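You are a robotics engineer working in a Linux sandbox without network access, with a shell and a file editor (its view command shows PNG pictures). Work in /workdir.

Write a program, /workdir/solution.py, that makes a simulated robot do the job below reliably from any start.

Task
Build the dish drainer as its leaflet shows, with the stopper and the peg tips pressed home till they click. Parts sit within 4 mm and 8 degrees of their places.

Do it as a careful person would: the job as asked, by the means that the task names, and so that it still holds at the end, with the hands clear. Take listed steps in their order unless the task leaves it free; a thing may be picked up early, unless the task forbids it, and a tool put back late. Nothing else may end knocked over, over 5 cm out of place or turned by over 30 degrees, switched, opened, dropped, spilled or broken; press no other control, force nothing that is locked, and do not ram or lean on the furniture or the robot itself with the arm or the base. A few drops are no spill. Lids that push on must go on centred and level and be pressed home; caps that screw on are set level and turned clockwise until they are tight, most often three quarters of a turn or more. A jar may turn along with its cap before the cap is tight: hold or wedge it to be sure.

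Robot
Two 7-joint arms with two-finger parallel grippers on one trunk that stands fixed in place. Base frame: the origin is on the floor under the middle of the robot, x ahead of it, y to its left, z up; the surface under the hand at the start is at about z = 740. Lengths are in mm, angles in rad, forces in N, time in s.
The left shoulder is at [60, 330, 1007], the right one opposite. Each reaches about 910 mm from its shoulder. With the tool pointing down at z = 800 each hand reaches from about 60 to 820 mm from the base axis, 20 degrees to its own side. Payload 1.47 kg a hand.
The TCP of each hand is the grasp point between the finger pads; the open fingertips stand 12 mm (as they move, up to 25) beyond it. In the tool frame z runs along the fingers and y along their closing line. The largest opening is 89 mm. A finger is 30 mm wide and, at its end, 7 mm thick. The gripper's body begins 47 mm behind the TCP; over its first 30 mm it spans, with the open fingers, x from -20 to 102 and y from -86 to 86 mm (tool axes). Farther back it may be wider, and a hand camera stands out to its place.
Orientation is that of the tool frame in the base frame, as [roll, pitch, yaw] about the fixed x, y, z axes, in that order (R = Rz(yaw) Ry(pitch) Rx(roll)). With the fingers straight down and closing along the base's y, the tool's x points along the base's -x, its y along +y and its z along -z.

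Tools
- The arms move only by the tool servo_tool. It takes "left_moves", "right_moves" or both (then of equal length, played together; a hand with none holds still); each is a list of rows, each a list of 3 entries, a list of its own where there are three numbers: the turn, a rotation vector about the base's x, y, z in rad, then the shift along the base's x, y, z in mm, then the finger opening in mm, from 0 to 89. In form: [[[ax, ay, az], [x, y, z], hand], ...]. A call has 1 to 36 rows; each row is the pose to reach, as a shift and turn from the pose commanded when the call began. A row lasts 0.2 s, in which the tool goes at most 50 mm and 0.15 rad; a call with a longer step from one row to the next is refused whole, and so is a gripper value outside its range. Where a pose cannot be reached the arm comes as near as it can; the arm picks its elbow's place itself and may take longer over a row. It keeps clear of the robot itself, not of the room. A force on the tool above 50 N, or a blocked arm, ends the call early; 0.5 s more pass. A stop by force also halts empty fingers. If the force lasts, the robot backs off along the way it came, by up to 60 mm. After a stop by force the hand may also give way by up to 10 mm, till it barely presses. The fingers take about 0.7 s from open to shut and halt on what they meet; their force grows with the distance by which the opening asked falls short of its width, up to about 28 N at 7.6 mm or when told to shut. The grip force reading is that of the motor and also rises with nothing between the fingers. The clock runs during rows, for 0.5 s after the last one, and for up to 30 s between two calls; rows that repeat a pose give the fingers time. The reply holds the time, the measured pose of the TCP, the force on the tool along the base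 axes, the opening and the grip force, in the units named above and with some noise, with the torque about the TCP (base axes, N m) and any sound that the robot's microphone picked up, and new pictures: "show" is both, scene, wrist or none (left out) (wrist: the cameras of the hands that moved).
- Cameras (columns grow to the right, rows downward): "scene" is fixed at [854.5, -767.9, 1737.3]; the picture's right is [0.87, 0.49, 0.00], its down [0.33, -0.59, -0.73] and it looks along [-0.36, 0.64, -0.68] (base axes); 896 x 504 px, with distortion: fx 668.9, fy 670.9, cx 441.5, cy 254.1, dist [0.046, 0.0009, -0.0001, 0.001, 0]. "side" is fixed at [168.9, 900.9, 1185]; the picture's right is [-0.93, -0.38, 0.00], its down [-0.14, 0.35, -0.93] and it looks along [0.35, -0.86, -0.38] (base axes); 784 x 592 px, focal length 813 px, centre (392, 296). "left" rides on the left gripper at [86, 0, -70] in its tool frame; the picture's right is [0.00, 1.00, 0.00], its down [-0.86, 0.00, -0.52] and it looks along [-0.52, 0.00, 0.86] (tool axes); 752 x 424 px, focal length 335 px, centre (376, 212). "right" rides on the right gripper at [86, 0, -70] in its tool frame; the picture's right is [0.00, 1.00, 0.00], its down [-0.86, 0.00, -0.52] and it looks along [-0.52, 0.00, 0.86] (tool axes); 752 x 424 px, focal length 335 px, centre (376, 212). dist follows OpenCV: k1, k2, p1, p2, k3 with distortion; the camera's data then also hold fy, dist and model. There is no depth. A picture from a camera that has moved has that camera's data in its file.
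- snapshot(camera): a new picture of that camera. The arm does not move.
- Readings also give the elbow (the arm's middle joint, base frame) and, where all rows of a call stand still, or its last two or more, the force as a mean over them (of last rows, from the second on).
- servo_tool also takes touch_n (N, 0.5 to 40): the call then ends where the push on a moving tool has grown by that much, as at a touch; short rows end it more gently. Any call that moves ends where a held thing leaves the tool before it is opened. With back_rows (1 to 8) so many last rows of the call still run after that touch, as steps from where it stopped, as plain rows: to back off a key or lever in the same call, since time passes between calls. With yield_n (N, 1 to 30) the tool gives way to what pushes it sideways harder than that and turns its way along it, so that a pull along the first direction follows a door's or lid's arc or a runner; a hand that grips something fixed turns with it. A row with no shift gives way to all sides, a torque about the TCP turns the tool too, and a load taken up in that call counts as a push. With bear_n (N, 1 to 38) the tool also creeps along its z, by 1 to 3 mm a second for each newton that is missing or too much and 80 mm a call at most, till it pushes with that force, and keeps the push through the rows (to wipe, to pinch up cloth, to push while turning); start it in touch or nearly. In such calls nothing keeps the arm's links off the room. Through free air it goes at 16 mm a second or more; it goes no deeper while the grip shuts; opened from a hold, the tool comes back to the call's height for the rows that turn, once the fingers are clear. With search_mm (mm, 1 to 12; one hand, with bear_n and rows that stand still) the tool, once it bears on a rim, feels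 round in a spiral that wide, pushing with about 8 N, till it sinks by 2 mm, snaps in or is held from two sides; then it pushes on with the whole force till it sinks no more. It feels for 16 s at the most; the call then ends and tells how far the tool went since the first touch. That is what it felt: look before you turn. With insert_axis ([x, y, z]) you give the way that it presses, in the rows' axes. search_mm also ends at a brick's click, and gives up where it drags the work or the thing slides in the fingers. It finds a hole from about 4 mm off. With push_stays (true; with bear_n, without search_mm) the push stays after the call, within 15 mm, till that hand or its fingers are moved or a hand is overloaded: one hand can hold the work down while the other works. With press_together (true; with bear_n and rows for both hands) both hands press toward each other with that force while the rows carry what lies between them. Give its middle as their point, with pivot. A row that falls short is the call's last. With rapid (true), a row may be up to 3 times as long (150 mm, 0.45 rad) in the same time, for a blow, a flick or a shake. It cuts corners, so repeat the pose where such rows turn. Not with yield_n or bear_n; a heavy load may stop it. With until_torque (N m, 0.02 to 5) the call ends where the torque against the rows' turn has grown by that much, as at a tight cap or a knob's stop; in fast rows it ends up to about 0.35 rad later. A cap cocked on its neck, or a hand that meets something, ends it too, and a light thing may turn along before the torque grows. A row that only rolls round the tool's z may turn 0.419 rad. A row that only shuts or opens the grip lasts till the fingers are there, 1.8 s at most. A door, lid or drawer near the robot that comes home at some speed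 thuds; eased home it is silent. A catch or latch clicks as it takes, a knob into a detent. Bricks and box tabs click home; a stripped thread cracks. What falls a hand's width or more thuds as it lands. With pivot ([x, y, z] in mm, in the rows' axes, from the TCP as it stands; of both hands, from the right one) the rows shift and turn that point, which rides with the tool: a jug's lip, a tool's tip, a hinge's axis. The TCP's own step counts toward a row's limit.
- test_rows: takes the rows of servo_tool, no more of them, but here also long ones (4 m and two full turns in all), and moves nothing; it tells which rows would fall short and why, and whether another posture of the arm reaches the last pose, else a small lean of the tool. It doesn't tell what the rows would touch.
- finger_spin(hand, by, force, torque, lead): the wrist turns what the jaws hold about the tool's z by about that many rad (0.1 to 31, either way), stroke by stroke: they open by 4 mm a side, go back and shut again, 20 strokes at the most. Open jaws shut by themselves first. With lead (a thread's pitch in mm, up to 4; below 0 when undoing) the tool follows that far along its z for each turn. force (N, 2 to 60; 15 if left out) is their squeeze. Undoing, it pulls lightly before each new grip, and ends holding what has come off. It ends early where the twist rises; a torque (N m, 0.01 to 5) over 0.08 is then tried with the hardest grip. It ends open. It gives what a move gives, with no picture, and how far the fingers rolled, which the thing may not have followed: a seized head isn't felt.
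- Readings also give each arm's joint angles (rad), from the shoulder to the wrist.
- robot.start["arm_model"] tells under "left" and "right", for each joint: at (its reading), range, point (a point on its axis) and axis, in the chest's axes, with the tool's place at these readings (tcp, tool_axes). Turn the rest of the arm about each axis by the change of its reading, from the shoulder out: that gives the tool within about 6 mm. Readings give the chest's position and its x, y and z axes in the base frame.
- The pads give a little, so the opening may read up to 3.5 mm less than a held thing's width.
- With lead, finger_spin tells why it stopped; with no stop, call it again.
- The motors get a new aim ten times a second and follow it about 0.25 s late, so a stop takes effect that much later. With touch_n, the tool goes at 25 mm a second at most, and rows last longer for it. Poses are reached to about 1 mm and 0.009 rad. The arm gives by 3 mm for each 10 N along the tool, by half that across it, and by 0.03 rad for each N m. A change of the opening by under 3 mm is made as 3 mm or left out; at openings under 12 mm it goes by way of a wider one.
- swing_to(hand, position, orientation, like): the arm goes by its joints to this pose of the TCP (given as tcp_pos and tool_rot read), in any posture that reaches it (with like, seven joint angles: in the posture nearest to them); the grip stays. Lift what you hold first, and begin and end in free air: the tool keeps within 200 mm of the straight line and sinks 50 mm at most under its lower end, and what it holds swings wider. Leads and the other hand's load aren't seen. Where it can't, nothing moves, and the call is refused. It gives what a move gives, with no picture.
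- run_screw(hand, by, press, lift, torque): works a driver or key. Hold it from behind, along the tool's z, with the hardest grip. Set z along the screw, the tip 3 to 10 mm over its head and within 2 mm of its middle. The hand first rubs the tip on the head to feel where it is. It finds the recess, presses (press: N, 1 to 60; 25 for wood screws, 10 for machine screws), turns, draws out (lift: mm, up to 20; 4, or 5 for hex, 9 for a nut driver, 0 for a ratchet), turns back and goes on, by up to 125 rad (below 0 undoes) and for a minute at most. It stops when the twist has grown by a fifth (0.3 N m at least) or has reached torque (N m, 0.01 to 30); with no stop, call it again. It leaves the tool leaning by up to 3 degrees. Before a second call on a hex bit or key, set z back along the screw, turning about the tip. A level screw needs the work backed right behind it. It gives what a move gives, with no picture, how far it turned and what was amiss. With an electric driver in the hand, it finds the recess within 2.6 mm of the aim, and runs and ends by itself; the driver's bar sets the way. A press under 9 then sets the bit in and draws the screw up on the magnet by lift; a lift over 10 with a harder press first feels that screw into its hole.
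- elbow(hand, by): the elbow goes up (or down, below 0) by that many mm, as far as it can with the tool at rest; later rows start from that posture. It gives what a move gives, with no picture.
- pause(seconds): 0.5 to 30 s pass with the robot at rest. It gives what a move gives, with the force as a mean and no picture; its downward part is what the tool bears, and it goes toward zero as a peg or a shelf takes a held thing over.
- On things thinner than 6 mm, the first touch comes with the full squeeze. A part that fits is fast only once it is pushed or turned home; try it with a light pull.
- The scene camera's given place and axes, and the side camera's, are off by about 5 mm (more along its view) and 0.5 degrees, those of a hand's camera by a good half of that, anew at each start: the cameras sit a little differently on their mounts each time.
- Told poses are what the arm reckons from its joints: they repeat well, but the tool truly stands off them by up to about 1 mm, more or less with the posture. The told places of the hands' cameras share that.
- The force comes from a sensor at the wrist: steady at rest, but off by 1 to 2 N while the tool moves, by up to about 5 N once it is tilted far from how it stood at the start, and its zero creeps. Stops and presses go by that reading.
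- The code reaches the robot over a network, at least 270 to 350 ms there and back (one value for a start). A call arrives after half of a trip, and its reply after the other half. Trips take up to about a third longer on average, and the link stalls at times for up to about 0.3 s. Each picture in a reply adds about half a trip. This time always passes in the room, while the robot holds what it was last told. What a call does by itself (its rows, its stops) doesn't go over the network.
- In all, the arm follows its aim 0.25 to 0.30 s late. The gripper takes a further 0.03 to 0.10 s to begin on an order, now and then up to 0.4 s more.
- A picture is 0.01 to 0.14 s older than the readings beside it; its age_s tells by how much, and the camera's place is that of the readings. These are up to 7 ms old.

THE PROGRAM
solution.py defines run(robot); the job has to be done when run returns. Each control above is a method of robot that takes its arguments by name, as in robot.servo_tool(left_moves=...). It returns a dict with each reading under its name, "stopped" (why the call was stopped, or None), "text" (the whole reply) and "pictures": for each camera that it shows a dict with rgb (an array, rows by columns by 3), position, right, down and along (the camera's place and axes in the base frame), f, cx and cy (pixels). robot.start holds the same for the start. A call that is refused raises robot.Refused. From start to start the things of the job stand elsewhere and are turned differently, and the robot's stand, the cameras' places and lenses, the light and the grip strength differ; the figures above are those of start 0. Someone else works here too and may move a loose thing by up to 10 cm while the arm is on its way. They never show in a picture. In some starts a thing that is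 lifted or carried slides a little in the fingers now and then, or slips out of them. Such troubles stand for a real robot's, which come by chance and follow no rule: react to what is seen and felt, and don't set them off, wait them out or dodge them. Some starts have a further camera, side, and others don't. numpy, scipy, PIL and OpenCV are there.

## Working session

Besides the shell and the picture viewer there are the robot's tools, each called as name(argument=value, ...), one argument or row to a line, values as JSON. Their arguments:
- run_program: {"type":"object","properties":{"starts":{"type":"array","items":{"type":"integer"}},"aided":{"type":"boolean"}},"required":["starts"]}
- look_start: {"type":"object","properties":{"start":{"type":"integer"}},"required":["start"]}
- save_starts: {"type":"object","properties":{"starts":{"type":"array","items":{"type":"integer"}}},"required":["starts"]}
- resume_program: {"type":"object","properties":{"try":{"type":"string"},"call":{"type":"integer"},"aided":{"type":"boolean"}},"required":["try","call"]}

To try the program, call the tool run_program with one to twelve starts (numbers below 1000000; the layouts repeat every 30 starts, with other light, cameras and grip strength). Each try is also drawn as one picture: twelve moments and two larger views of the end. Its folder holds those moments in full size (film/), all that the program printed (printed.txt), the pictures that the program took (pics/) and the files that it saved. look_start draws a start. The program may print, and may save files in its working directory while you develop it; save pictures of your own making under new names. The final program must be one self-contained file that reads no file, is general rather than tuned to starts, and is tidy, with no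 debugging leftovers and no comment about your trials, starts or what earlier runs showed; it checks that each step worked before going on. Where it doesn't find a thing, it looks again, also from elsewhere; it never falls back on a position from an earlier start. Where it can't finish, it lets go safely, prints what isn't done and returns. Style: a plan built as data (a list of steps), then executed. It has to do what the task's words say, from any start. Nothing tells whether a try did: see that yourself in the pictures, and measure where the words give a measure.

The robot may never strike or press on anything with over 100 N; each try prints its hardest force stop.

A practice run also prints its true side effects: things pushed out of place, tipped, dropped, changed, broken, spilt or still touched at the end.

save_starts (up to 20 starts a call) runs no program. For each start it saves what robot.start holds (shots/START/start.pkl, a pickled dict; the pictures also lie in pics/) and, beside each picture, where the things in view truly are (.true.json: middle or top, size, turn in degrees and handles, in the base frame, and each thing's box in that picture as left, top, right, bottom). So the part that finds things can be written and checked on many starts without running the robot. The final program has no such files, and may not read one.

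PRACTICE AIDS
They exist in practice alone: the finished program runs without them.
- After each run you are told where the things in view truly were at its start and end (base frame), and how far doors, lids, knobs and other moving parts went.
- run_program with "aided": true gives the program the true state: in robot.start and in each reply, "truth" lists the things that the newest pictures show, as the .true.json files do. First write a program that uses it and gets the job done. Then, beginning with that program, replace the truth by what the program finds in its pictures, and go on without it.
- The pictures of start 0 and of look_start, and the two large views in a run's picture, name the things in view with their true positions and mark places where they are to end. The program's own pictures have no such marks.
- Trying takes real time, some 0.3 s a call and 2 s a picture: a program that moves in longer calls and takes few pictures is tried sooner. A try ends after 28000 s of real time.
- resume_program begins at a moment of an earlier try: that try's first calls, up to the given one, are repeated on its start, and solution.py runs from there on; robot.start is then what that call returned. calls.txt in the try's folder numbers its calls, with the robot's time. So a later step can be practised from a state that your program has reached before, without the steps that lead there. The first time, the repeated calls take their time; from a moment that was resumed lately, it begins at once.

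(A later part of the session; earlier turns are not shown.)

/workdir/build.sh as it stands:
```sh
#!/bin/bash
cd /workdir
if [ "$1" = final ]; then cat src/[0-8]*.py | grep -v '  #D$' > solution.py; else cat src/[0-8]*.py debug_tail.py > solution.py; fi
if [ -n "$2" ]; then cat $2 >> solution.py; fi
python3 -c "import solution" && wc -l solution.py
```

```bash
cd /workdir && ./build.sh && cat src/70_job.py
```

```text
2375 solution.py
# ---------------------------------------------------------------- the job

OVERVIEWS = (400, 370, 400, 31), (400, 150, 400, 31), (700, 130, 430, 51), (700, 340, 430, 51)  # x, y, distance, tilt
LOOKOUTS = [np.array([x, y, TABLE_Z]) for x in (420, 740) for y in (0, -320, 320)]


class Job:
    def __init__(self, robot):
        self.robot = robot
        self.hands = left, right = Hand(robot, "left", 1), Hand(robot, "right", -1)
        left.other, right.other = right, left
        self.room, self.placed, self.pressed_home = Room(), {}, set()

    @property
    def tray(self):
        return self.room.tray

    def load(self, hand):
        return next(iter(self.room.carried_by(hand)), None)

    def way(self, hand, target):
        if not self.tray:
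            return [target]
        load = self.load(hand)
        return self.room.route(hand, hand.aim, target, max(hand.opening, hand.asked), load, load and load.local)

    def park(self, hand):
        for _ in range(6):
            if hand.is_at(hand.home):
                return
            try:
                hand.follow(self.way(hand, hand.home))
                return hand.unwind()
            except Stuck:
                self.sidestep(hand)
        raise Stuck(f"the {hand.name} hand cannot get home")

    def sidestep(self, hand):
        """Take a step that a stuck arm can still take, towards home if possible."""
        load = self.load(hand)
        cloud = self.room.obstacles(hand, load)
        boxes = [box.moved(load.local) for box in load.kind.solids] if load else []
        steps = [shift(*way) @ hand.aim for way in circle(100, 0, n=8)] + hand.poses([hand.home], 150)[0][:1]
        for step in sorted(steps, key=lambda T: norm(T[:3, 3] - hand.home[:3, 3])):
            clear = all(hand.clearance(T, hand.asked, cloud, boxes) > 5 for T in hand.poses([step], 10)[0])
            if clear and hand.can_follow([step]):
                return hand.move(step)

    def travel(self, hand, target):
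        if not self.load(hand.other):
            self.park(hand.other)
        if hand.wound and not self.load(hand):
            self.park(hand)
        way = self.way(hand, target)
        if way and not hand.can_follow(way):
            self.park(hand)
            way = self.way(hand, target)
        hand.follow(way)

    def try_travel(self, hand, target, margin=15):
        """Go to a pose if that is in reach and clear by this margin. Tells whether the hand is there."""
        load = self.load(hand)
        gap = hand.clearance(target, max(hand.opening, hand.asked), self.room.obstacles(hand, load))
        if min(hand.reach(target)) < 0 or gap < margin:
            return False
        with suppress(Trouble, self.robot.Refused):
            if hand.wound and not load:
                self.park(hand)
            for _ in range(2):
                way = self.way(hand, target)
                if not way or hand.can_follow(way):
                    hand.follow(way)
                    return True
                if hand.is_at(hand.home):
                    break
                self.park(hand)
        return False

    def look_at(self, hand, point, distance, heading=0.0, tilt=0.0):
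        self.travel(hand, hand.within_reach(hand.viewpoint(point, distance, heading, tilt * DEG)))
        return hand.look()

    def review(self, point, distance):
        """Pictures of a point from up to four sides, taken from this distance where there is room for it."""
        hand, views = min(self.hands, key=lambda h: norm(h.shoulder - point)), []
        try:
            self.park(hand.other)
        except Trouble:
            hand = hand.other
        hand.asked = 89.0
        for spin, tilt in ((0, 31), (60, 8), (-60, 8), (20, 55)):
            heading = hand.facing(point) + hand.side * spin * DEG
            for farther in (0, 50, 100, 160):
                tool = hand.within_reach(hand.viewpoint(point, distance + farther, heading, tilt * DEG))
                if self.try_travel(hand, tool, 25):
                    views.append(hand.look())
                    break
        return views

    def find_tray(self):
        """Find the tray roughly, in the pictures of one hand or of both, and give the pictures."""
        views = []
        for heading in (0, -20, 20):
            views += [self.look_at(hand, (x, y * hand.side, TABLE_Z), distance, heading * DEG, tilt)
                      for hand in self.hands for x, y, distance, tilt in OVERVIEWS]
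            for hands in (self.hands[:1], self.hands, self.hands[1:]):
                survey = Survey([view for view in views if view.hand in hands], *WORK_AREA)
                self.room.tray = self.room.spot(TRAY, survey, np.arange(-125, -55, 1.0) * DEG, leniency=1.5)
                if self.tray:
                    return views
        raise Trouble("the tray is nowhere to be seen")

    def survey(self):
        """Calibrate the hands on the tray, and find everything around it."""
        for hand in self.hands:
            hand.asked = 14.0
            self.park(hand)
        room, views = self.room, self.find_tray()
        views += [view for hand in self.hands[::-1] for view in self.circle_tray(hand)]
        found = fit(TRAY, self.tray.T, views, doubt(5, 1, 0.1, 1), hands=self.hands)
        if not found.proves(TRAY):
            raise Trouble("the cameras do not agree on the tray")
        self.tray.T = found.T
        behind = apply(self.tray.T, (0, 200, 0))[:2]
        room.spot(LEAFLET, Survey(views, behind - (130, 230), behind + (260, 230)),
                  yaw_of(self.tray.T) + np.arange(-30, 30, 1.0) * DEG)
        for point in [None] + LOOKOUTS:
            survey = Survey(views if point is None else self.review(point, 330), *WORK_AREA)
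            for kind, wanted in STOCK:
                for _ in range(wanted - len(room.all(kind))):
                    room.spot(kind, survey)
            if all(len(room.all(kind)) == wanted for kind, wanted in STOCK):
                return

    def circle_tray(self, hand):
        """Pictures of the tray from postures that differ enough to calibrate the hand."""
        middle = self.tray.T[:3, 3]
        return [self.look_at(hand, middle, distance, hand.facing(middle) + hand.side * spin * DEG, tilt)
                for distance, spin, tilt in ((310, -95, 0), (300, -30, 25), (310, 95, 0), (330, 20, 55))]

    def model_tray(self):
        """The holder covers the rim of its seat; from then on the parts on the tray count among its edges."""
        edges = [replace(edge, pieces=[apply(thing.local, piece) for piece in edge.pieces])
                 for thing in self.placed.values() if thing.kind in (RAIL, HOLDER, PEG) for edge in thing.kind.edges]
        self.tray.kind = replace(TRAY, edges=TRAY.edges[:-1] + edges) if HOLDER_STEP in self.placed else TRAY

    def fit_tray(self, view, sigma):
        return fit(self.tray.kind, self.tray.T, [view], sigma, hiding=self.room.boxes(self.tray))

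    def follow_tray(self, view):
        seen = self.fit_tray(view, doubt(1, 0.2, yaw=0.2))
        if seen.count >= 100 and seen.support >= (0.6 if self.tray.kind is TRAY else 0.5):
            self.tray.T = seen.T
        elif seen.count >= 200 and seen.support < 0.25:
            raise Trouble("the tray is not where it was")

    def check_tray(self):
        """Measure the tray anew from several sides, and give the pictures."""
        tray, views = self.tray, self.review(self.tray.T[:3, 3], 340)
        if views:
            for spread in (5, 1.5):
                found = self.room.refresh(tray, views, doubt(spread, yaw=spread / 3))
            print("  tray", xyy(tray.T), round(found.support, 2), found.count)  #D
            if found.disproves(TRAY):
                self.room.revise(views, tray.T[:3, 3])
        return views

    def view_from_aside(self, hand, point):
        """The other hand's picture of a point at a hand, along its closing line, as a list; empty if there is none."""
        other, options = hand.other, []
        stances = (0, -20), (180, 80)
        for distance, side, angle, (about, tilt) in product((320, 390, 460), (1, -1), (50, 75, 120), stances):
            tool = other.viewpoint(point, distance, heading_of(hand.T) + (side * angle + about) * DEG, tilt * DEG)
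            options.append((distance / 100 + abs(angle - 90) / 45 + self.room.strain(other, tool, 0), tool))
        for cost, tool in sorted(options, key=lambda option: option[0]):
            if cost < math.inf and self.try_travel(other, tool):
                view = other.look()
                seen = self.fit_tray(view, doubt(1.5, 0.5, yaw=0.3))
                if seen.is_sure() and norm(seen.T[:3, 3] - self.tray.T[:3, 3]) > 3:
                    self.tray.T = seen.T
                elif seen.proves(TRAY):
                    view.T = self.tray.T @ inverse(seen.T) @ view.T
                self.park(other)
                return [view]
        return []

    def goal(self, step):
        """The place of a step's part, going by the parts that it rests on."""
        nominal = self.tray.T @ step.place
        offs = [untwist(inverse(nominal) @ self.placed[under].T @ inverse(under.place) @ step.place)
                for under in step.on if under in self.placed]
        return nominal @ twist(np.mean(offs, axis=0)) if offs else nominal

    def is_home(self, step, thing, slack=0.0):
        """Whether a part is at its place. One that has to click is there only once it has clicked."""
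        off = inverse(self.goal(step) @ step.kind.middle) @ thing.T @ step.kind.middle
        askew = abs(wrap(yaw_of(off), math.pi)) if step.kind.folds else 0
        near = norm(off[:2, 3]) < 4 + slack and -6 < off[2, 3] < 2.5 + slack and max(askew, lean_of(off)) < 7 * DEG
        return near and (step in self.pressed_home or not step.clicks)

    def recognise(self, thing, views):
        """Look for a part in the free places of the racks and of the tray. Tells whether it is in one."""
        room, kind = self.room, thing.kind
        seats = [(rack, rack.T @ half @ local) for rack in room.things
                 for k, local in RACKED.get(rack.kind, ()) if k is kind for half in rack.kind.turns()]
        seats += [(self.tray, self.goal(step)) for step in PLAN if step.kind is kind and step not in self.placed]
        sigma = doubt(0.7, 3, 1.5, 0.5 * bool(kind.folds))
        fits = [(fit(kind, T, views, sigma, hiding=room.boxes()), host) for host, T in seats
                if all(norm(other.T[:3, 3] - T[:3, 3]) > 10 for other in room.all(kind))]
        found, host = max(fits, key=lambda pair: pair[0].merit(), default=(Fit(thing.T), None))
        if found.is_sure():
            thing.attach(host)
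            thing.T = found.T
        return found.is_sure()

    def inspect(self, kind, T):
        """Look from close by how a part lies, and give the fit."""
        room, thing = self.room, Thing(kind, T)
        room.things.append(thing)
        views = self.review(thing.middle(), max(190, 1.4 * kind.size))
        room.things.remove(thing)
        if not views:
            return Fit(T)
        guesses = [T, T @ kind.flip]
        if kind.small:
            guesses += [upright(*thing.middle(), yaw * DEG) @ turn(y=lean * DEG) @ inverse(kind.middle)
                        for lean in (0, 45, 90, 115) for yaw in (range(0, 360, 30) if lean else [0])]
        found = room.settle(thing, views, guesses, 2.5)
        frame = shift(*apply(found.T, kind.middle[:3, 3]))
        flat = fit(kind, kind.laid_flat(found.T), views, doubt(1.5, 1.5, yaw=1.5), frame, room.boxes())
        print("   inspected", xyy(found.T @ kind.middle), round(found.support, 2), found.count, 'flat', round(flat.support,2))  #D
        if found.count and flat.support > found.support - 0.04:
            found = flat
        NOTES.append((kind.name,found.T,[v.n for v in views],[(t.kind.name,t.T) for t in room.things]))  #D
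        return replace(found, T=found.T @ kind.flip) if kind.reversible and found.T[2, 2] < 0 else found

    def search(self, thing):
        """Look for a part around its last place, then all over the table. Tells whether it was found."""
        room, best = self.room, Fit(thing.T)
        thing.attach(None)
        room.things = [other for other in room.things if other is not thing]
        for point in [np.r_[thing.middle()[:2], TABLE_Z]] + LOOKOUTS:
            views = self.review(point, 350)
            if not views:
                continue
            room.revise(views, point)
            views = [view.ignoring(room.things) for view in views]
            NOTES.append((thing.kind.name,thing.T,[v.n for v in views],[(t.kind.name,t.T) for t in room.things]))  #D
            if self.recognise(thing, views):
                break
            hunch = room.discover(thing, views, point)
            if hunch.proves(thing.kind):
                best = max(best, self.inspect(thing.kind, hunch.T), key=Fit.merit)
            if best.is_sure():
                thing.T = best.T
                break
        else:
            thing.T = best.T
            if not best.proves(thing.kind, 0.85):
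                print(f"  Setback: the {thing.kind.name} is nowhere to be seen.")
                return False
        room.things.append(thing)
        print("  FOUND", thing.kind.name, xyy(thing.T @ thing.kind.middle), thing.host and thing.host.kind.name)  #D
        for step in PLAN:
            if step.kind is thing.kind and step not in self.placed and self.is_home(step, thing, 1.5):
                thing.attach(self.tray)
                self.placed[step] = thing
        return True

    def loose(self, kind):
        """The parts still to be placed: first those fallen onto the tray, then those that stand, then the rest."""
        def rank(thing):
            x, y, _ = apply(inverse(self.tray.T), thing.middle())
            return 0 if abs(x) < 200 and abs(y) < 130 else 1 if thing.stands() else 2

        things = [thing for thing in self.room.all(kind) if thing not in self.placed.values()]
        return sorted(things, key=lambda thing: (rank(thing), thing.T[0, 3]))

    def choose(self, step):
        """The part to take for a step, and how; where there is no way, the part to look for."""
        things, options = self.loose(step.kind), []
        for thing in things:
            handling = Planner(self.room, self.hands, thing, self.goal(step), step.entry).first()
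            if handling and handling.cost < 28:
                return thing, handling
            options += [(thing, handling)] if handling else []
        missing = things[0] if things else Thing(step.kind, self.tray.T)
        return min(options, key=lambda option: option[1].cost, default=(missing, None))

    def handle(self, step, thing, handling):
        """One go at a part. Whatever comes of it, the hands are empty afterwards."""
        attempts = [Attempt(self, step, thing, handling)]
        try:
            if handling.way is not None:
                attempts[0].push(handling.way)
< truncated lines 297-364 >
...for the grasp, drawn back by so much."""
        T = self.thing.T
        if not self.upright:
            return T @ self.grasp.backed(back)
        return raised(pose((T @ self.grasp.tool)[:3, 3], (level(T) @ self.grasp.tool)[:3, :3]), back)

    def over_goal(self, height):
        """The tool's pose that holds the part so high over its place."""
        return raised(self.job.goal(self.step) @ self.turn @ inverse(self.thing.local), height)

    def height(self):
        return self.thing.T[2, 3] - self.job.goal(self.step)[2, 3]

    def holds(self):
        grasp = self.grasp
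        widest = grasp.opening - 2 if grasp.rough else grasp.width + 1.5
        return max(grasp.width - 4.5, 1.2) < self.hand.opening < widest

    def check_hold(self):
        if not self.holds():
            raise Trouble(f"the {self.kind.name} has left the fingers")

    def bad_grasp(self, words):
        """The trouble to raise where another grasp should be tried."""
        self.room.shunned.append((self.hand, self.taken_at))
        return Trouble(words)

    def confirm(self):
        """Check that the part is where it was, and measure it."""
        room, thing, views = self.room, self.thing, [self.hand.look()]
        kind, host, before, frame = thing.kind, thing.host, thing.T, shift(*thing.middle())
        if host is self.hand.other:
            gone = room.refresh(thing, views, doubt(1.2, 1.2, 0.7, 0.7), frame).disproves(kind)
        elif host:
            gone = not room.refresh(host, views, doubt(1, yaw=0.3)).proves(host.kind)
            gone &= room.refresh(thing, views, doubt(0.4, lean=0.5, yaw=0.5)).disproves(kind)
        else:
            seen = room.refresh(thing, views, doubt(2, yaw=1.5), None if thing.stands() else frame)
            moved = norm(untwist(inverse(before) @ thing.T) / doubt(5, 5, 5, 3.5)) > 1
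            gone = moved or seen.disproves(kind, 1.7 if kind.small else 1)
        if gone:
            raise self.bad_grasp(f"the {kind.name} is not where it was")

    def approach(self):
        hand = self.hand
        hand.asked, self.taken_at = self.grasp.opening, self.on_part()
        try:
            self.job.travel(hand, hand.within_reach(self.on_part(max(self.lift, 60))))
        except Trouble as trouble:
            raise self.bad_grasp(str(trouble))
        self.confirm()
        hand.move(self.on_part(self.lift))
        self.at_part = True
        if not hand.feel(self.on_part(), 6) and (self.upright or norm(hand.T[:3, 3] - self.on_part()[:3, 3]) > 2):
            raise self.bad_grasp("the fingers met something")

    def push(self, way):
        self.thing.pushes += 1
        self.approach()
        self.hand.feel(shift(*way) @ self.hand.aim, 6)
        self.thing.T = self.hand.T @ inverse(self.grasp.tool)

    def pick(self, giver=None):
        hand, thing = self.hand, self.thing
        self.approach()
        self.confirm()
        hand.grip(self.grasp.width - 12, level(thing.T) @ self.grasp.tool if self.upright else self.on_part())
        print("  gripped", hand.opening, hand.force)  #D
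        if not self.holds():
            raise self.bad_grasp(f"the fingers did not close on the {self.kind.name}")
        rise, self.berth = self.lift if thing.stands() else 5, None if giver else thing.T
        thing.host, thing.local = hand, self.held
        if giver:
            giver.release()
        elif not hand.feel(raised(hand.aim, rise), 15):
            raise self.bad_grasp(f"the {self.kind.name} does not come free")
        self.check_hold()

    def measure_odd(self):
        """Find how a part sits in an odd grasp. Tells whether that is about as believed."""
        thing, view, before = self.thing, self.hand.look(), self.thing.T
        self.check_hold()
        pinch = self.hand.T @ shift(z=fingertip(self.grasp.width) - 4)
        guesses = [pinch @ turn(*axis * angle * DEG) @ inverse(pinch) @ before
                   for axis in (AHEAD, SIDEWAYS) for angle in range(-42, 43, 6)]
        fits = [fit(self.kind, T, [view], doubt(1.5, 1.5, 2, 2), pinch, self.room.boxes(thing)) for T in guesses]
        found = max(fits, key=lambda f: f.merit() - norm(rotvec(inverse(before) @ f.T)) / 7)
        print("  odd", (untwist(inverse(pinch) @ found.T @ inverse(before) @ pinch) * (1, 1, 1, 57.3, 57.3, 57.3)).round(1), round(found.support, 2), found.count)  #D
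        if found.is_sure():
            thing.T = found.T
        return norm(rotvec(inverse(before) @ thing.T)) < 8 * DEG

    def offer(self, last):
        """Hold the part out to the other hand, and give that hand's attempt."""
        job, hand, thing = self.job, self.hand, self.thing
        job.park(hand.other)
        for _ in range(2):
            planner = Planner(self.room, job.hands, thing, job.goal(self.step), self.step.entry)
            hold = replace(self.grasp, tool=inverse(thing.local))
            for handling in planner.passes(hand, hold, 2 * planner.LIMIT, last)[:5]:
                arrived = job.try_travel(hand, planner.lowered(handling, thing.local))
                self.check_hold()
                if arrived and not self.measure_odd():
                    break
                taking = [thing.T @ handling.pick @ handling.grasp.backed(by) for by in (60, 0)]
                if arrived and hand.other.can_follow(taking):
                    return Attempt(job, self.step, thing, handling)
                self.room.shunned.append((hand, handling.meeting))
        raise self.bad_grasp(f"the {self.kind.name} cannot be passed on")

    def fit_held(self, T, view):
        """The fit of the held part about a pose: midway between the jaws, unless it clearly is not."""
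        hiding = self.room.boxes(self.thing)
        midway, loose = (fit(self.kind, T, [view], SETTLING * (1, play, 1, 1, 1, 1), self.hand.T, hiding)
                         for play in (0.1, 1))
        return loose if loose.support > midway.support + 0.1 else midway

    def measure(self):
        """Look at the part and its place. Tells whether it still sits in the fingers as it did."""
        thing, view = self.thing, self.hand.look()
        self.check_hold()
        self.job.follow_tray(view)
        for under in self.step.on:
            self.room.refresh(self.job.placed[under], [view], doubt(0.3, 0.3, 0.3, 0.2))
        seen = self.fit_held(self.hand.T @ self.held, view)
        thing.T = seen.T
        slide = norm((untwist(thing.local @ inverse(self.seen_as)) / SETTLING)[::2])
        return seen.ends >= self.least_ends and slide < (3.2 if thing.kind is HOLDER else 2.2)

    def measure_afresh(self):
        """Find how a part that has slid sits now, with the help of the other hand's camera."""
        hand, thing, kind = self.hand, self.thing, self.kind
        hand.feel(hand.within_reach(raised(hand.aim, max(0, self.step.entry + 45 - self.height()))), 15)
        aside = [] if kind.small else self.job.view_from_aside(hand, apply(thing.T, (0, 0, 0.3 * kind.height)))
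        own = hand.look()
        self.check_hold()
        frame, hiding = upright(*hand.T[:3, 3], heading_of(hand.T)), self.room.boxes(thing)
        gripped = inverse(frame) @ hand.T @ inverse(self.grasp.tool)
        sigma = SETTLING * ((0.6, 1, 2, 1, 1, 1) if kind.small else (1.5, 1, 2, 2, 2, 2))
        sigma += 0 if self.grasp.usual else doubt(0.7, 0, 1, 1)
        fits = [fit(kind, frame @ shift(z=-down) @ turn(y=swing * DEG) @ gripped, [own] + aside, sigma, frame, hiding)
                for down in range(-3, 25, 3) for swing in ([0] if kind.small else range(-18, 19, 3))]
        best = max(fits, key=lambda f: f.support + f.ends / 2
                   - norm(untwist(inverse(frame) @ f.T @ inverse(gripped)) / SETTLING) / 400)
        if not best.proves(kind, 1.4 if kind.small else 1):
            raise Trouble(f"it is not clear how the {kind.name} sits in the fingers")
        thing.T = best.T
        print("  afresh", len(aside), (untwist(thing.local @ self.grasp.tool) * (1, 1, 1, 57.3, 57.3, 57.3)).round(1), round(best.support, 2), round(best.ends, 2))  #D
        alone = self.fit_held(thing.T, own)
        self.held, self.seen_as = thing.local, inverse(hand.T) @ alone.T
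        self.least_ends = min(self.least_ends, 0.6 * alone.ends)

    def line_up(self):
        """Bring the part close over its place. Tells whether it sits in the fingers as believed."""
        entry, heading = self.step.entry, heading_of(self.over_goal(0))
        back = 15 if self.kind.small else 0
        short = shift(-back * math.cos(heading), -back * math.sin(heading))
        self.job.travel(self.hand, short @ self.over_goal(entry + 25))
        if not self.measure():
            return False
        return (self.hand.feel(self.over_goal(entry + 3), 3) or self.height() < entry + 5) and self.measure()

    def enter(self, nudges, depth):
        """Lower the part gently, at one nudge after the other. Tells whether it went in by this depth."""
        hand, step = self.hand, self.step
        length = step.kind.skin[:, :2].max()
        for ahead, aside, swing in nudges:
            near = upright(*self.job.goal(step)[:3, 3], heading_of(hand.T)) @ shift(x=length)
            nudge = near @ upright(ahead, aside, 0, swing / (2 * length)) @ inverse(near)
            hand.move(nudge @ self.over_goal(max(self.height(), step.entry + 2.5)))
            hand.feel(nudge @ self.over_goal(step.entry - 5), 3, step=1)
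            print("  probe", self.height() < step.entry - 4.5, round(self.height() - step.entry, 1), hand.force, (inverse(self.job.goal(self.step)) @ self.thing.T)[:2, 3].round(1))  #D
            self.check_hold()
            if self.height() < step.entry - depth:
                return True
            if self.height() > step.entry + 3:
                return False
            hand.move(raised(hand.aim, 3))
        return False

    def seat(self):
        """Push the part home. Tells whether it got there."""
        hand, step = self.hand, self.step
        if "snap" not in hand.heard and hand.feel(raised(hand.aim, -self.height() - 12), 8, step=3):
            return step.clicks and "snap" in hand.heard
        print("  touch at", round(self.height(), 1), hand.force, (inverse(self.job.goal(step)) @ self.thing.T)[:2, 3].round(1))  #D
        for force in (step.press, 1.25 * step.press):
            if "snap" in hand.heard if step.clicks else abs(self.height()) < 2.5:
                return True
            hand.press(force)
            print("  pressed to", round(self.height(), 1), hand.force, hand.heard)  #D
            if step.clicks and abs(self.height()) > 6:
                break
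        return "snap" in hand.heard if step.clicks else self.height() < 0.3 * step.entry

    def put(self):
        """Bring the part home. After a miss it is measured afresh, and its place is felt for."""
        self.hand.heard, nudges, depth = "", NUDGES if self.kind.folds else ROUND_NUDGES, 2.0
        for go in range(5):
            if go:
                self.measure_afresh()
            if (self.line_up() or go > 2) and self.enter(nudges if go else nudges[:1], depth):
                if self.seat():
                    self.job.pressed_home.add(self.step)
                    return
                depth = 2.0 if self.step.clicks else 3.5
        raise Trouble(f"the {self.kind.name} does not go home")

    def release(self):
        """Open the fingers and draw them clear of the part."""
        hand = self.hand
        hand.grip(self.grasp.opening)
        if self.thing.host is hand:
            self.thing.attach(None)
            if not self.upright:
                hand.move(raised(hand.aim, 4))
        back = hand.aim @ inverse(self.grasp.tool) @ self.grasp.backed(self.lift + 15)
        if self.upright:
            back = raised(hand.aim, self.lift)
        self.at_part = False
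        hand.move(back if min(hand.reach(back)) > -3 else hand.within_reach(back))

    def stand_back(self):
        """Let go of the part on the tray, and give its fit there. A hoop comes to rest between barely open fingers."""
        if self.kind is HOOP:
            self.hand.grip(self.grasp.width + 2)
            self.job.robot.pause(seconds=1.5)
        self.release()
        self.thing.attach(self.job.tray)
        self.thing.T = self.job.goal(self.step)
        return self.room.refresh(self.thing, [self.hand.look()], doubt(0.7, 1.5, 1, 1))

    def straighten(self, at):
        """Take hold of a hoop that leans in the play of its holes, and bring it upright at this pose of the tool."""
        hand, leaning = self.hand, shift(*90 * (self.thing.T[:3, 2] - UP)) @ at
        print("  straighten", round(lean_of(self.thing.T) / DEG, 1))  #D
        hand.move(raised(leaning, 30))
        self.at_part = True
        if hand.feel(leaning, 3) and hand.feel(at, 3, step=1):
            hand.grip(0)

    def let_go(self):
        """Leave the part at its place, and check that it stays there."""
        job, step, thing, at_top = self.job, self.step, self.thing, raised(self.hand.aim, 12)
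        seen = self.stand_back()
        for _ in range(3):
            if self.kind is HOOP and self.grasp.usual and 1.4 * DEG < lean_of(thing.T) < 7 * DEG:
                self.straighten(at_top)
                seen = self.stand_back()
        off = untwist(inverse(job.tray.T @ step.place) @ thing.T)  #D
        print("  rests", off[:3].round(1), np.degrees(off[3:]).round(1), round(seen.support, 2))  #D
        if step.clicks:
            thing.T = job.goal(step)
            if seen.disproves(self.kind, 2):
                job.check_tray()
        elif seen.disproves(self.kind, 1.4) or not job.is_home(step, thing):
            raise Trouble(f"the {self.kind.name} is not seen at its place")

    def leave(self):
        """Let go safely. A part that is still held is set down, on its berth if possible."""
        hand, thing = self.hand, self.thing
        if thing.host is hand:
            hand.grip(hand.asked)
            if self.holds():
                hand.feel(hand.within_reach(raised(hand.aim, max(0, self.step.entry + 25 - self.height()))), 15)
                if self.berth is not None:
                    self.job.try_travel(hand, raised(self.berth @ inverse(thing.local), self.lift), 0)
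                hand.feel(raised(hand.aim, TABLE_Z - 2 - lowest(self.kind.solids, thing.T)), 4)
        if self.at_part:
            self.release()


def run(robot):
    job = Job(robot)
    try:
        job.survey()
        for _ in range(2):
            for step in PLAN:
                job.carry_out(step)
            job.audit()
            if len(job.placed) == len(PLAN):
                break
    except (Trouble, robot.Refused) as trouble:
        print(f"Stopped: {trouble}.")
    for hand in job.hands:
        with suppress(Trouble, robot.Refused):
            job.park(hand)
    undone = [step.words for step in PLAN if step not in job.placed]
    print(f"Not done: {'; '.join(undone)}." if undone else "The dish drainer is built.")
```

run_program(
  starts=[84,85,86,87,88,113],
)

```text
start 84: the program ran to its end; ended at 1215 s after 599 calls; force stops 0; side effects: none; picture: runs/050_start84/film.png
truly, at the start (base frame, mm): bamboo rail middle [439.0, 325.0, 750.0], turned -106.0 degrees; bamboo rail middle [412.0, -49.0, 750.0], turned -72.0 degrees; plate hoop middle [548.0, 477.0, 794.0], turned -18.0 degrees; plate hoop middle [582.0, 466.0, 794.0], turned -18.0 degrees; plate hoop middle [617.0, 455.0, 794.0], turned -18.0 degrees; plate hoop middle [651.0, 444.0, 794.0], turned -18.0 degrees; plate hoop middle [685.0, 433.0, 794.0], turned -18.0 degrees; plate hoop middle [720.0, 422.0, 794.0], turned -18.0 degrees; glass peg middle [701.0, -181.0, 801.0], turned 87.0 degrees; glass peg middle [656.0, -179.0, 801.0], turned 87.0 degrees; glass peg middle [611.0, -177.0, 801.0], turned 87.0 degrees; cream cutlery holder middle [649.0, -79.0, 790.0], turned -83.0 degrees; divider middle [744.0, -183.0, 800.0], turned -93.0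 degrees; divider middle [789.0, -185.0, 800.0], turned -93.0 degrees; peg tip middle [538.0, -55.0, 750.0], turned -46.0 degrees; peg tip middle [503.0, -128.0, 750.0], turned 8.0 degrees
truly, at the end (base frame, mm): bamboo rail middle [553.0, 232.0, 755.0], turned 90.0 degrees; bamboo rail middle [653.0, 232.0, 755.0], turned -90.0 degrees; plate hoop middle [603.0, 305.0, 795.0], turned -90.0 degrees; plate hoop middle [602.0, 276.0, 795.0], turned -90.0 degrees; plate hoop middle [603.0, 246.0, 795.0], turned -90.0 degrees; plate hoop middle [603.0, 217.0, 795.0], turned -90.0 degrees; plate hoop middle [602.0, 188.0, 795.0], turned -90.0 degrees; plate hoop middle [602.0, 160.0, 795.0], turned -90.0 degrees; glass peg middle [530.0, 90.0, 802.0], turned 120.0 degrees; glass peg middle [602.0, 90.0, 802.0], turned 153.0 degrees; glass peg middle [674.0, 90.0, 802.0], turned 146.0 degrees; cream cutlery holder middle [645.0, 25.0, 795.0], turned -89.0 degrees; divider middle [662.0, 24.0, 805.0], turned -89.0 degrees; divider middle [627.0, 24.0, 805.0], turned -90.0 degrees; peg tip middle [530.0, 90.0, 858.0], turned 30.0 degrees; peg tip middle [602.0, 90.0, 858.0], turned 57.0 degrees
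 cpu 125.6 calls 599 undone [] 0 troubles

start 85: the program ran to its end; ended at 2116 s after 1020 calls; force stops 0; side effects: none; picture: runs/050_start85/film.png
truly, at the start (base frame, mm): bamboo rail middle [475.0, 247.0, 750.0], turned -100.0 degrees; bamboo rail middle [505.0, -66.0, 750.0], turned -84.0 degrees; plate hoop middle [588.0, 360.0, 794.0], turned -7.0 degrees; plate hoop middle [624.0, 356.0, 794.0], turned -7.0 degrees; plate hoop middle [659.0, 351.0, 794.0], turned -7.0 degrees; plate hoop middle [695.0, 347.0, 794.0], turned -7.0 degrees; plate hoop middle [731.0, 342.0, 794.0], turned -7.0 degrees; plate hoop middle [767.0, 338.0, 794.0], turned -7.0 degrees; glass peg middle [743.0, -283.0, 801.0], turned 91.0 degrees; glass peg middle [698.0, -284.0, 801.0], turned 91.0 degrees; glass peg middle [653.0, -284.0, 801.0], turned 91.0 degrees; cream cutlery holder middle [684.0, -186.0, 790.0], turned -71.0 degrees; divider middle [787.0, -283.0, 800.0], turned -89.0 degrees; divider middle [832.0, -282.0, 800.0], turned -89.0 degrees; peg tip middle [896.0, -133.0, 750.0], turned -41.0 degrees; peg tip middle [515.0, 114.0, 750.0], turned 94.0 degrees
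truly, at the end (base frame, mm): bamboo rail middle [701.0, 132.0, 755.0], turned -90.0 degrees; bamboo rail middle [602.0, 133.0, 755.0], turned -90.0 degrees; plate hoop middle [652.0, 205.0, 795.0], turned -90.0 degrees; plate hoop middle [652.0, 176.0, 795.0], turned -90.0 degrees; plate hoop middle [652.0, 147.0, 795.0], turned -90.0 degrees; plate hoop middle [652.0, 60.0, 795.0], turned -90.0 degrees; plate hoop middle [651.0, 117.0, 795.0], turned -90.0 degrees; plate hoop middle [651.0, 89.0, 795.0], turned -91.0 degrees; glass peg middle [580.0, -10.0, 802.0], turned 121.0 degrees; glass peg middle [652.0, -10.0, 802.0], turned 153.0 degrees; glass peg middle [724.0, -10.0, 802.0], turned 62.0 degrees; cream cutlery holder middle [694.0, -76.0, 795.0], turned -90.0 degrees; divider middle [713.0, -76.0, 805.0], turned -91.0 degrees; divider middle [677.0, -76.0, 805.0], turned -90.0 degrees; peg tip middle [580.0, -10.0, 858.0], turned -44.0 degrees; peg tip middle [652.0, -10.0, 858.0], turned 59.0 degrees
 cpu 240.3 calls 1020 undone [] 4 troubles

start 86: the program ran to its end; ended at 1148 s after 584 calls; force stops 0; side effects: none; picture: runs/050_start86/film.png
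truly, at the start (base frame, mm): bamboo rail middle [461.0, 288.0, 750.0], turned -101.0 degrees; bamboo rail middle [473.0, -54.0, 750.0], turned -81.0 degrees; plate hoop middle [555.0, 385.0, 794.0], turned 7.0 degrees; plate hoop middle [591.0, 390.0, 794.0], turned 7.0 degrees; plate hoop middle [627.0, 395.0, 794.0], turned 7.0 degrees; plate hoop middle [662.0, 399.0, 794.0], turned 7.0 degrees; plate hoop middle [698.0, 404.0, 794.0], turned 7.0 degrees; plate hoop middle [734.0, 408.0, 794.0], turned 7.0 degrees; glass peg middle [657.0, -242.0, 801.0], turned 87.0 degrees; glass peg middle [612.0, -240.0, 801.0], turned 87.0 degrees; glass peg middle [567.0, -238.0, 801.0], turned 87.0 degrees; cream cutlery holder middle [644.0, -126.0, 790.0], turned -108.0 degrees; divider middle [701.0, -244.0, 800.0], turned -93.0 degrees; divider middle [746.0, -246.0, 800.0], turned -93.0 degrees; peg tip middle [468.0, -233.0, 750.0], turned -55.0 degrees; peg tip middle [832.0, -271.0, 750.0], turned -74.0 degrees
truly, at the end (base frame, mm): bamboo rail middle [702.0, 182.0, 755.0], turned 90.0 degrees; bamboo rail middle [602.0, 183.0, 755.0], turned -90.0 degrees; plate hoop middle [652.0, 255.0, 795.0], turned 90.0 degrees; plate hoop middle [652.0, 225.0, 795.0], turned 90.0 degrees; plate hoop middle [652.0, 197.0, 795.0], turned 90.0 degrees; plate hoop middle [652.0, 167.0, 795.0], turned 90.0 degrees; plate hoop middle [652.0, 139.0, 795.0], turned 90.0 degrees; plate hoop middle [651.0, 110.0, 795.0], turned -90.0 degrees; glass peg middle [580.0, 40.0, 802.0], turned 106.0 degrees; glass peg middle [652.0, 40.0, 802.0], turned 151.0 degrees; glass peg middle [724.0, 40.0, 802.0], turned 61.0 degrees; cream cutlery holder middle [694.0, -26.0, 795.0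], turned -90.0 degrees; divider middle [712.0, -26.0, 805.0], turned -90.0 degrees; divider middle [676.0, -26.0, 805.0], turned -90.0 degrees; peg tip middle [724.0, 40.0, 858.0], turned -67.0 degrees; peg tip middle [652.0, 40.0, 858.0], turned -58.0 degrees
 cpu 136.7 calls 584 undone [] 0 troubles

start 87: the program ran to its end; ended at 1451 s after 685 calls; force stops 0; side effects: none; picture: runs/050_start87/film.png
truly, at the start (base frame, mm): bamboo rail middle [330.0, 212.0, 750.0], turned 91.0 degrees; bamboo rail middle [322.0, -106.0, 750.0], turned -72.0 degrees; plate hoop middle [443.0, 277.0, 794.0], turned 10.0 degrees; plate hoop middle [479.0, 283.0, 794.0], turned 10.0 degrees; plate hoop middle [514.0, 289.0, 794.0], turned 10.0 degrees; plate hoop middle [550.0, 295.0, 794.0], turned 10.0 degrees; plate hoop middle [585.0, 301.0, 794.0], turned 10.0 degrees; plate hoop middle [621.0, 307.0, 794.0], turned 10.0 degrees; glass peg middle [515.0, -362.0, 801.0], turned 92.0 degrees; glass peg middle [470.0, -363.0, 801.0], turned 92.0 degrees; glass peg middle [425.0, -365.0, 801.0], turned 92.0 degrees; cream cutlery holder middle [471.0, -256.0, 790.0], turned -79.0 degrees; divider middle [558.0, -361.0, 800.0], turned -88.0 degrees; divider middle [603.0, -360.0, 800.0], turned -88.0 degrees; peg tip middle [368.0, -262.0, 750.0], turned 136.0 degrees; peg tip middle [301.0, -294.0, 750.0], turned 10.0 degrees
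truly, at the end (base frame, mm): bamboo rail middle [452.0, 83.0, 755.0], turned 90.0 degrees; bamboo rail middle [552.0, 82.0, 755.0], turned -90.0 degrees; plate hoop middle [501.0, 155.0, 795.0], turned 90.0 degrees; plate hoop middle [501.0, 126.0, 795.0], turned 90.0 degrees; plate hoop middle [502.0, 97.0, 795.0], turned 90.0 degrees; plate hoop middle [502.0, 68.0, 795.0], turned 90.0 degrees; plate hoop middle [501.0, 40.0, 795.0], turned 90.0 degrees; plate hoop middle [501.0, 11.0, 795.0], turned 90.0 degrees; glass peg middle [430.0, -60.0, 802.0], turned 97.0 degrees; glass peg middle [502.0, -60.0, 802.0], turned 166.0 degrees; glass peg middle [574.0, -60.0, 802.0], turned 152.0 degrees; cream cutlery holder middle [544.0, -126.0, 795.0], turned -90.0 degrees; divider middle [562.0, -126.0, 805.0], turned 90.0 degrees; divider middle [526.0, -127.0, 805.0], turned 90.0 degrees; peg tip middle [502.0, -60.0, 858.0], turned 120.0 degrees; peg tip middle [574.0, -60.0, 858.0], turned 89.0 degrees
 cpu 203.6 calls 685 undone [] 1 troubles

start 88: the program ran to its end; ended at 1125 s after 565 calls; force stops 0; side effects: none; picture: runs/050_start88/film.png
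truly, at the start (base frame, mm): bamboo rail middle [321.0, 247.0, 750.0], turned -95.0 degrees; bamboo rail middle [315.0, -66.0, 750.0], turned -103.0 degrees; plate hoop middle [415.0, 363.0, 794.0], turned -12.0 degrees; plate hoop middle [451.0, 355.0, 794.0], turned -12.0 degrees; plate hoop middle [486.0, 348.0, 794.0], turned -12.0 degrees; plate hoop middle [521.0, 340.0, 794.0], turned -12.0 degrees; plate hoop middle [556.0, 332.0, 794.0], turned -12.0 degrees; plate hoop middle [591.0, 325.0, 794.0], turned -12.0 degrees; glass peg middle [493.0, -292.0, 801.0], turned 94.0 degrees; glass peg middle [448.0, -295.0, 801.0], turned 94.0 degrees; glass peg middle [403.0, -299.0, 801.0], turned 94.0 degrees; cream cutlery holder middle [443.0, -194.0, 790.0], turned -88.0 degrees; divider middle [536.0, -289.0, 800.0], turned -86.0 degrees; divider middle [581.0, -286.0, 800.0], turned -86.0 degrees; peg tip middle [351.0, 90.0, 750.0], turned -154.0 degrees; peg tip middle [418.0, -376.0, 750.0], turned 5.0 degrees
truly, at the end (base frame, mm): bamboo rail middle [452.0, 133.0, 755.0], turned -90.0 degrees; bamboo rail middle [552.0, 133.0, 755.0], turned -90.0 degrees; plate hoop middle [502.0, 205.0, 795.0], turned -90.0 degrees; plate hoop middle [502.0, 176.0, 795.0], turned -90.0 degrees; plate hoop middle [501.0, 147.0, 795.0], turned -90.0 degrees; plate hoop middle [502.0, 119.0, 795.0], turned -90.0 degrees; plate hoop middle [502.0, 90.0, 795.0], turned -90.0 degrees; plate hoop middle [501.0, 61.0, 795.0], turned -90.0 degrees; glass peg middle [430.0, -10.0, 802.0], turned 133.0 degrees; glass peg middle [502.0, -10.0, 802.0], turned 153.0 degrees; glass peg middle [574.0, -9.0, 802.0], turned 149.0 degrees; cream cutlery holder middle [545.0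, -75.0, 795.0], turned -90.0 degrees; divider middle [563.0, -76.0, 805.0], turned -90.0 degrees; divider middle [527.0, -75.0, 805.0], turned -90.0 degrees; peg tip middle [502.0, -10.0, 858.0], turned -120.0 degrees; peg tip middle [430.0, -10.0, 858.0], turned 1.0 degrees
 cpu 110.9 calls 565 undone [] 0 troubles

start 113: the program ran to its end; ended at 2587 s after 1112 calls; force stops 0; side effects: dry tip2 on the floor; picture: runs/050_start113/film.png
truly, at the start (base frame, mm): bamboo rail middle [468.0, 388.0, 750.0], turned -80.0 degrees; bamboo rail middle [500.0, 71.0, 750.0], turned -94.0 degrees; plate hoop middle [534.0, 447.0, 794.0], turned 2.0 degrees; plate hoop middle [570.0, 448.0, 794.0], turned 2.0 degrees; plate hoop middle [606.0, 449.0, 794.0], turned 2.0 degrees; plate hoop middle [642.0, 451.0, 794.0], turned 2.0 degrees; plate hoop middle [678.0, 452.0, 794.0], turned 2.0 degrees; plate hoop middle [714.0, 454.0, 794.0], turned 2.0 degrees; glass peg middle [692.0, -197.0, 801.0], turned 84.0 degrees; glass peg middle [647.0, -193.0, 801.0], turned 84.0 degrees; glass peg middle [603.0, -188.0, 801.0], turned 84.0 degrees; cream cutlery holder middle [724.0, -100.0, 790.0], turned -86.0 degrees; divider middle [736.0, -201.0, 800.0], turned -96.0 degrees; divider middle [781.0, -206.0, 800.0], turned -96.0 degrees; peg tip middle [494.0, -239.0, 750.0], turned 118.0 degrees; peg tip middle [580.0, -50.0, 750.0], turned 101.0 degrees
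truly, at the end (base frame, mm): bamboo rail middle [702.0, 232.0, 755.0], turned -90.0 degrees; bamboo rail middle [602.0, 232.0, 755.0], turned -90.0 degrees; plate hoop middle [653.0, 304.0, 795.0], turned -90.0 degrees; plate hoop middle [653.0, 276.0, 795.0], turned -90.0 degrees; plate hoop middle [653.0, 247.0, 795.0], turned -90.0 degrees; plate hoop middle [652.0, 218.0, 795.0], turned -90.0 degrees; plate hoop middle [651.0, 189.0, 795.0], turned -90.0 degrees; plate hoop middle [651.0, 160.0, 795.0], turned -90.0 degrees; glass peg middle [580.0, 90.0, 802.0], turned 120.0 degrees; glass peg middle [652.0, 90.0, 802.0], turned 78.0 degrees; glass peg middle [724.0, 90.0, 802.0], turned 63.0 degrees; cream cutlery holder middle [695.0, 25.0, 795.0], turned -90.0 degrees; divider middle [713.0, 26.0, 805.0], turned -90.0 degrees; divider middle [677.0, 25.0, 805.0], turned -90.0 degrees; peg tip middle [724.0, 90.0, 858.0], turned 164.0 degrees; peg tip middle [652.0, 90.0, 858.0], turned 180.0 degrees
 cpu 443.2 calls 1112 undone ['tip 3 on '] 6 troubles
```

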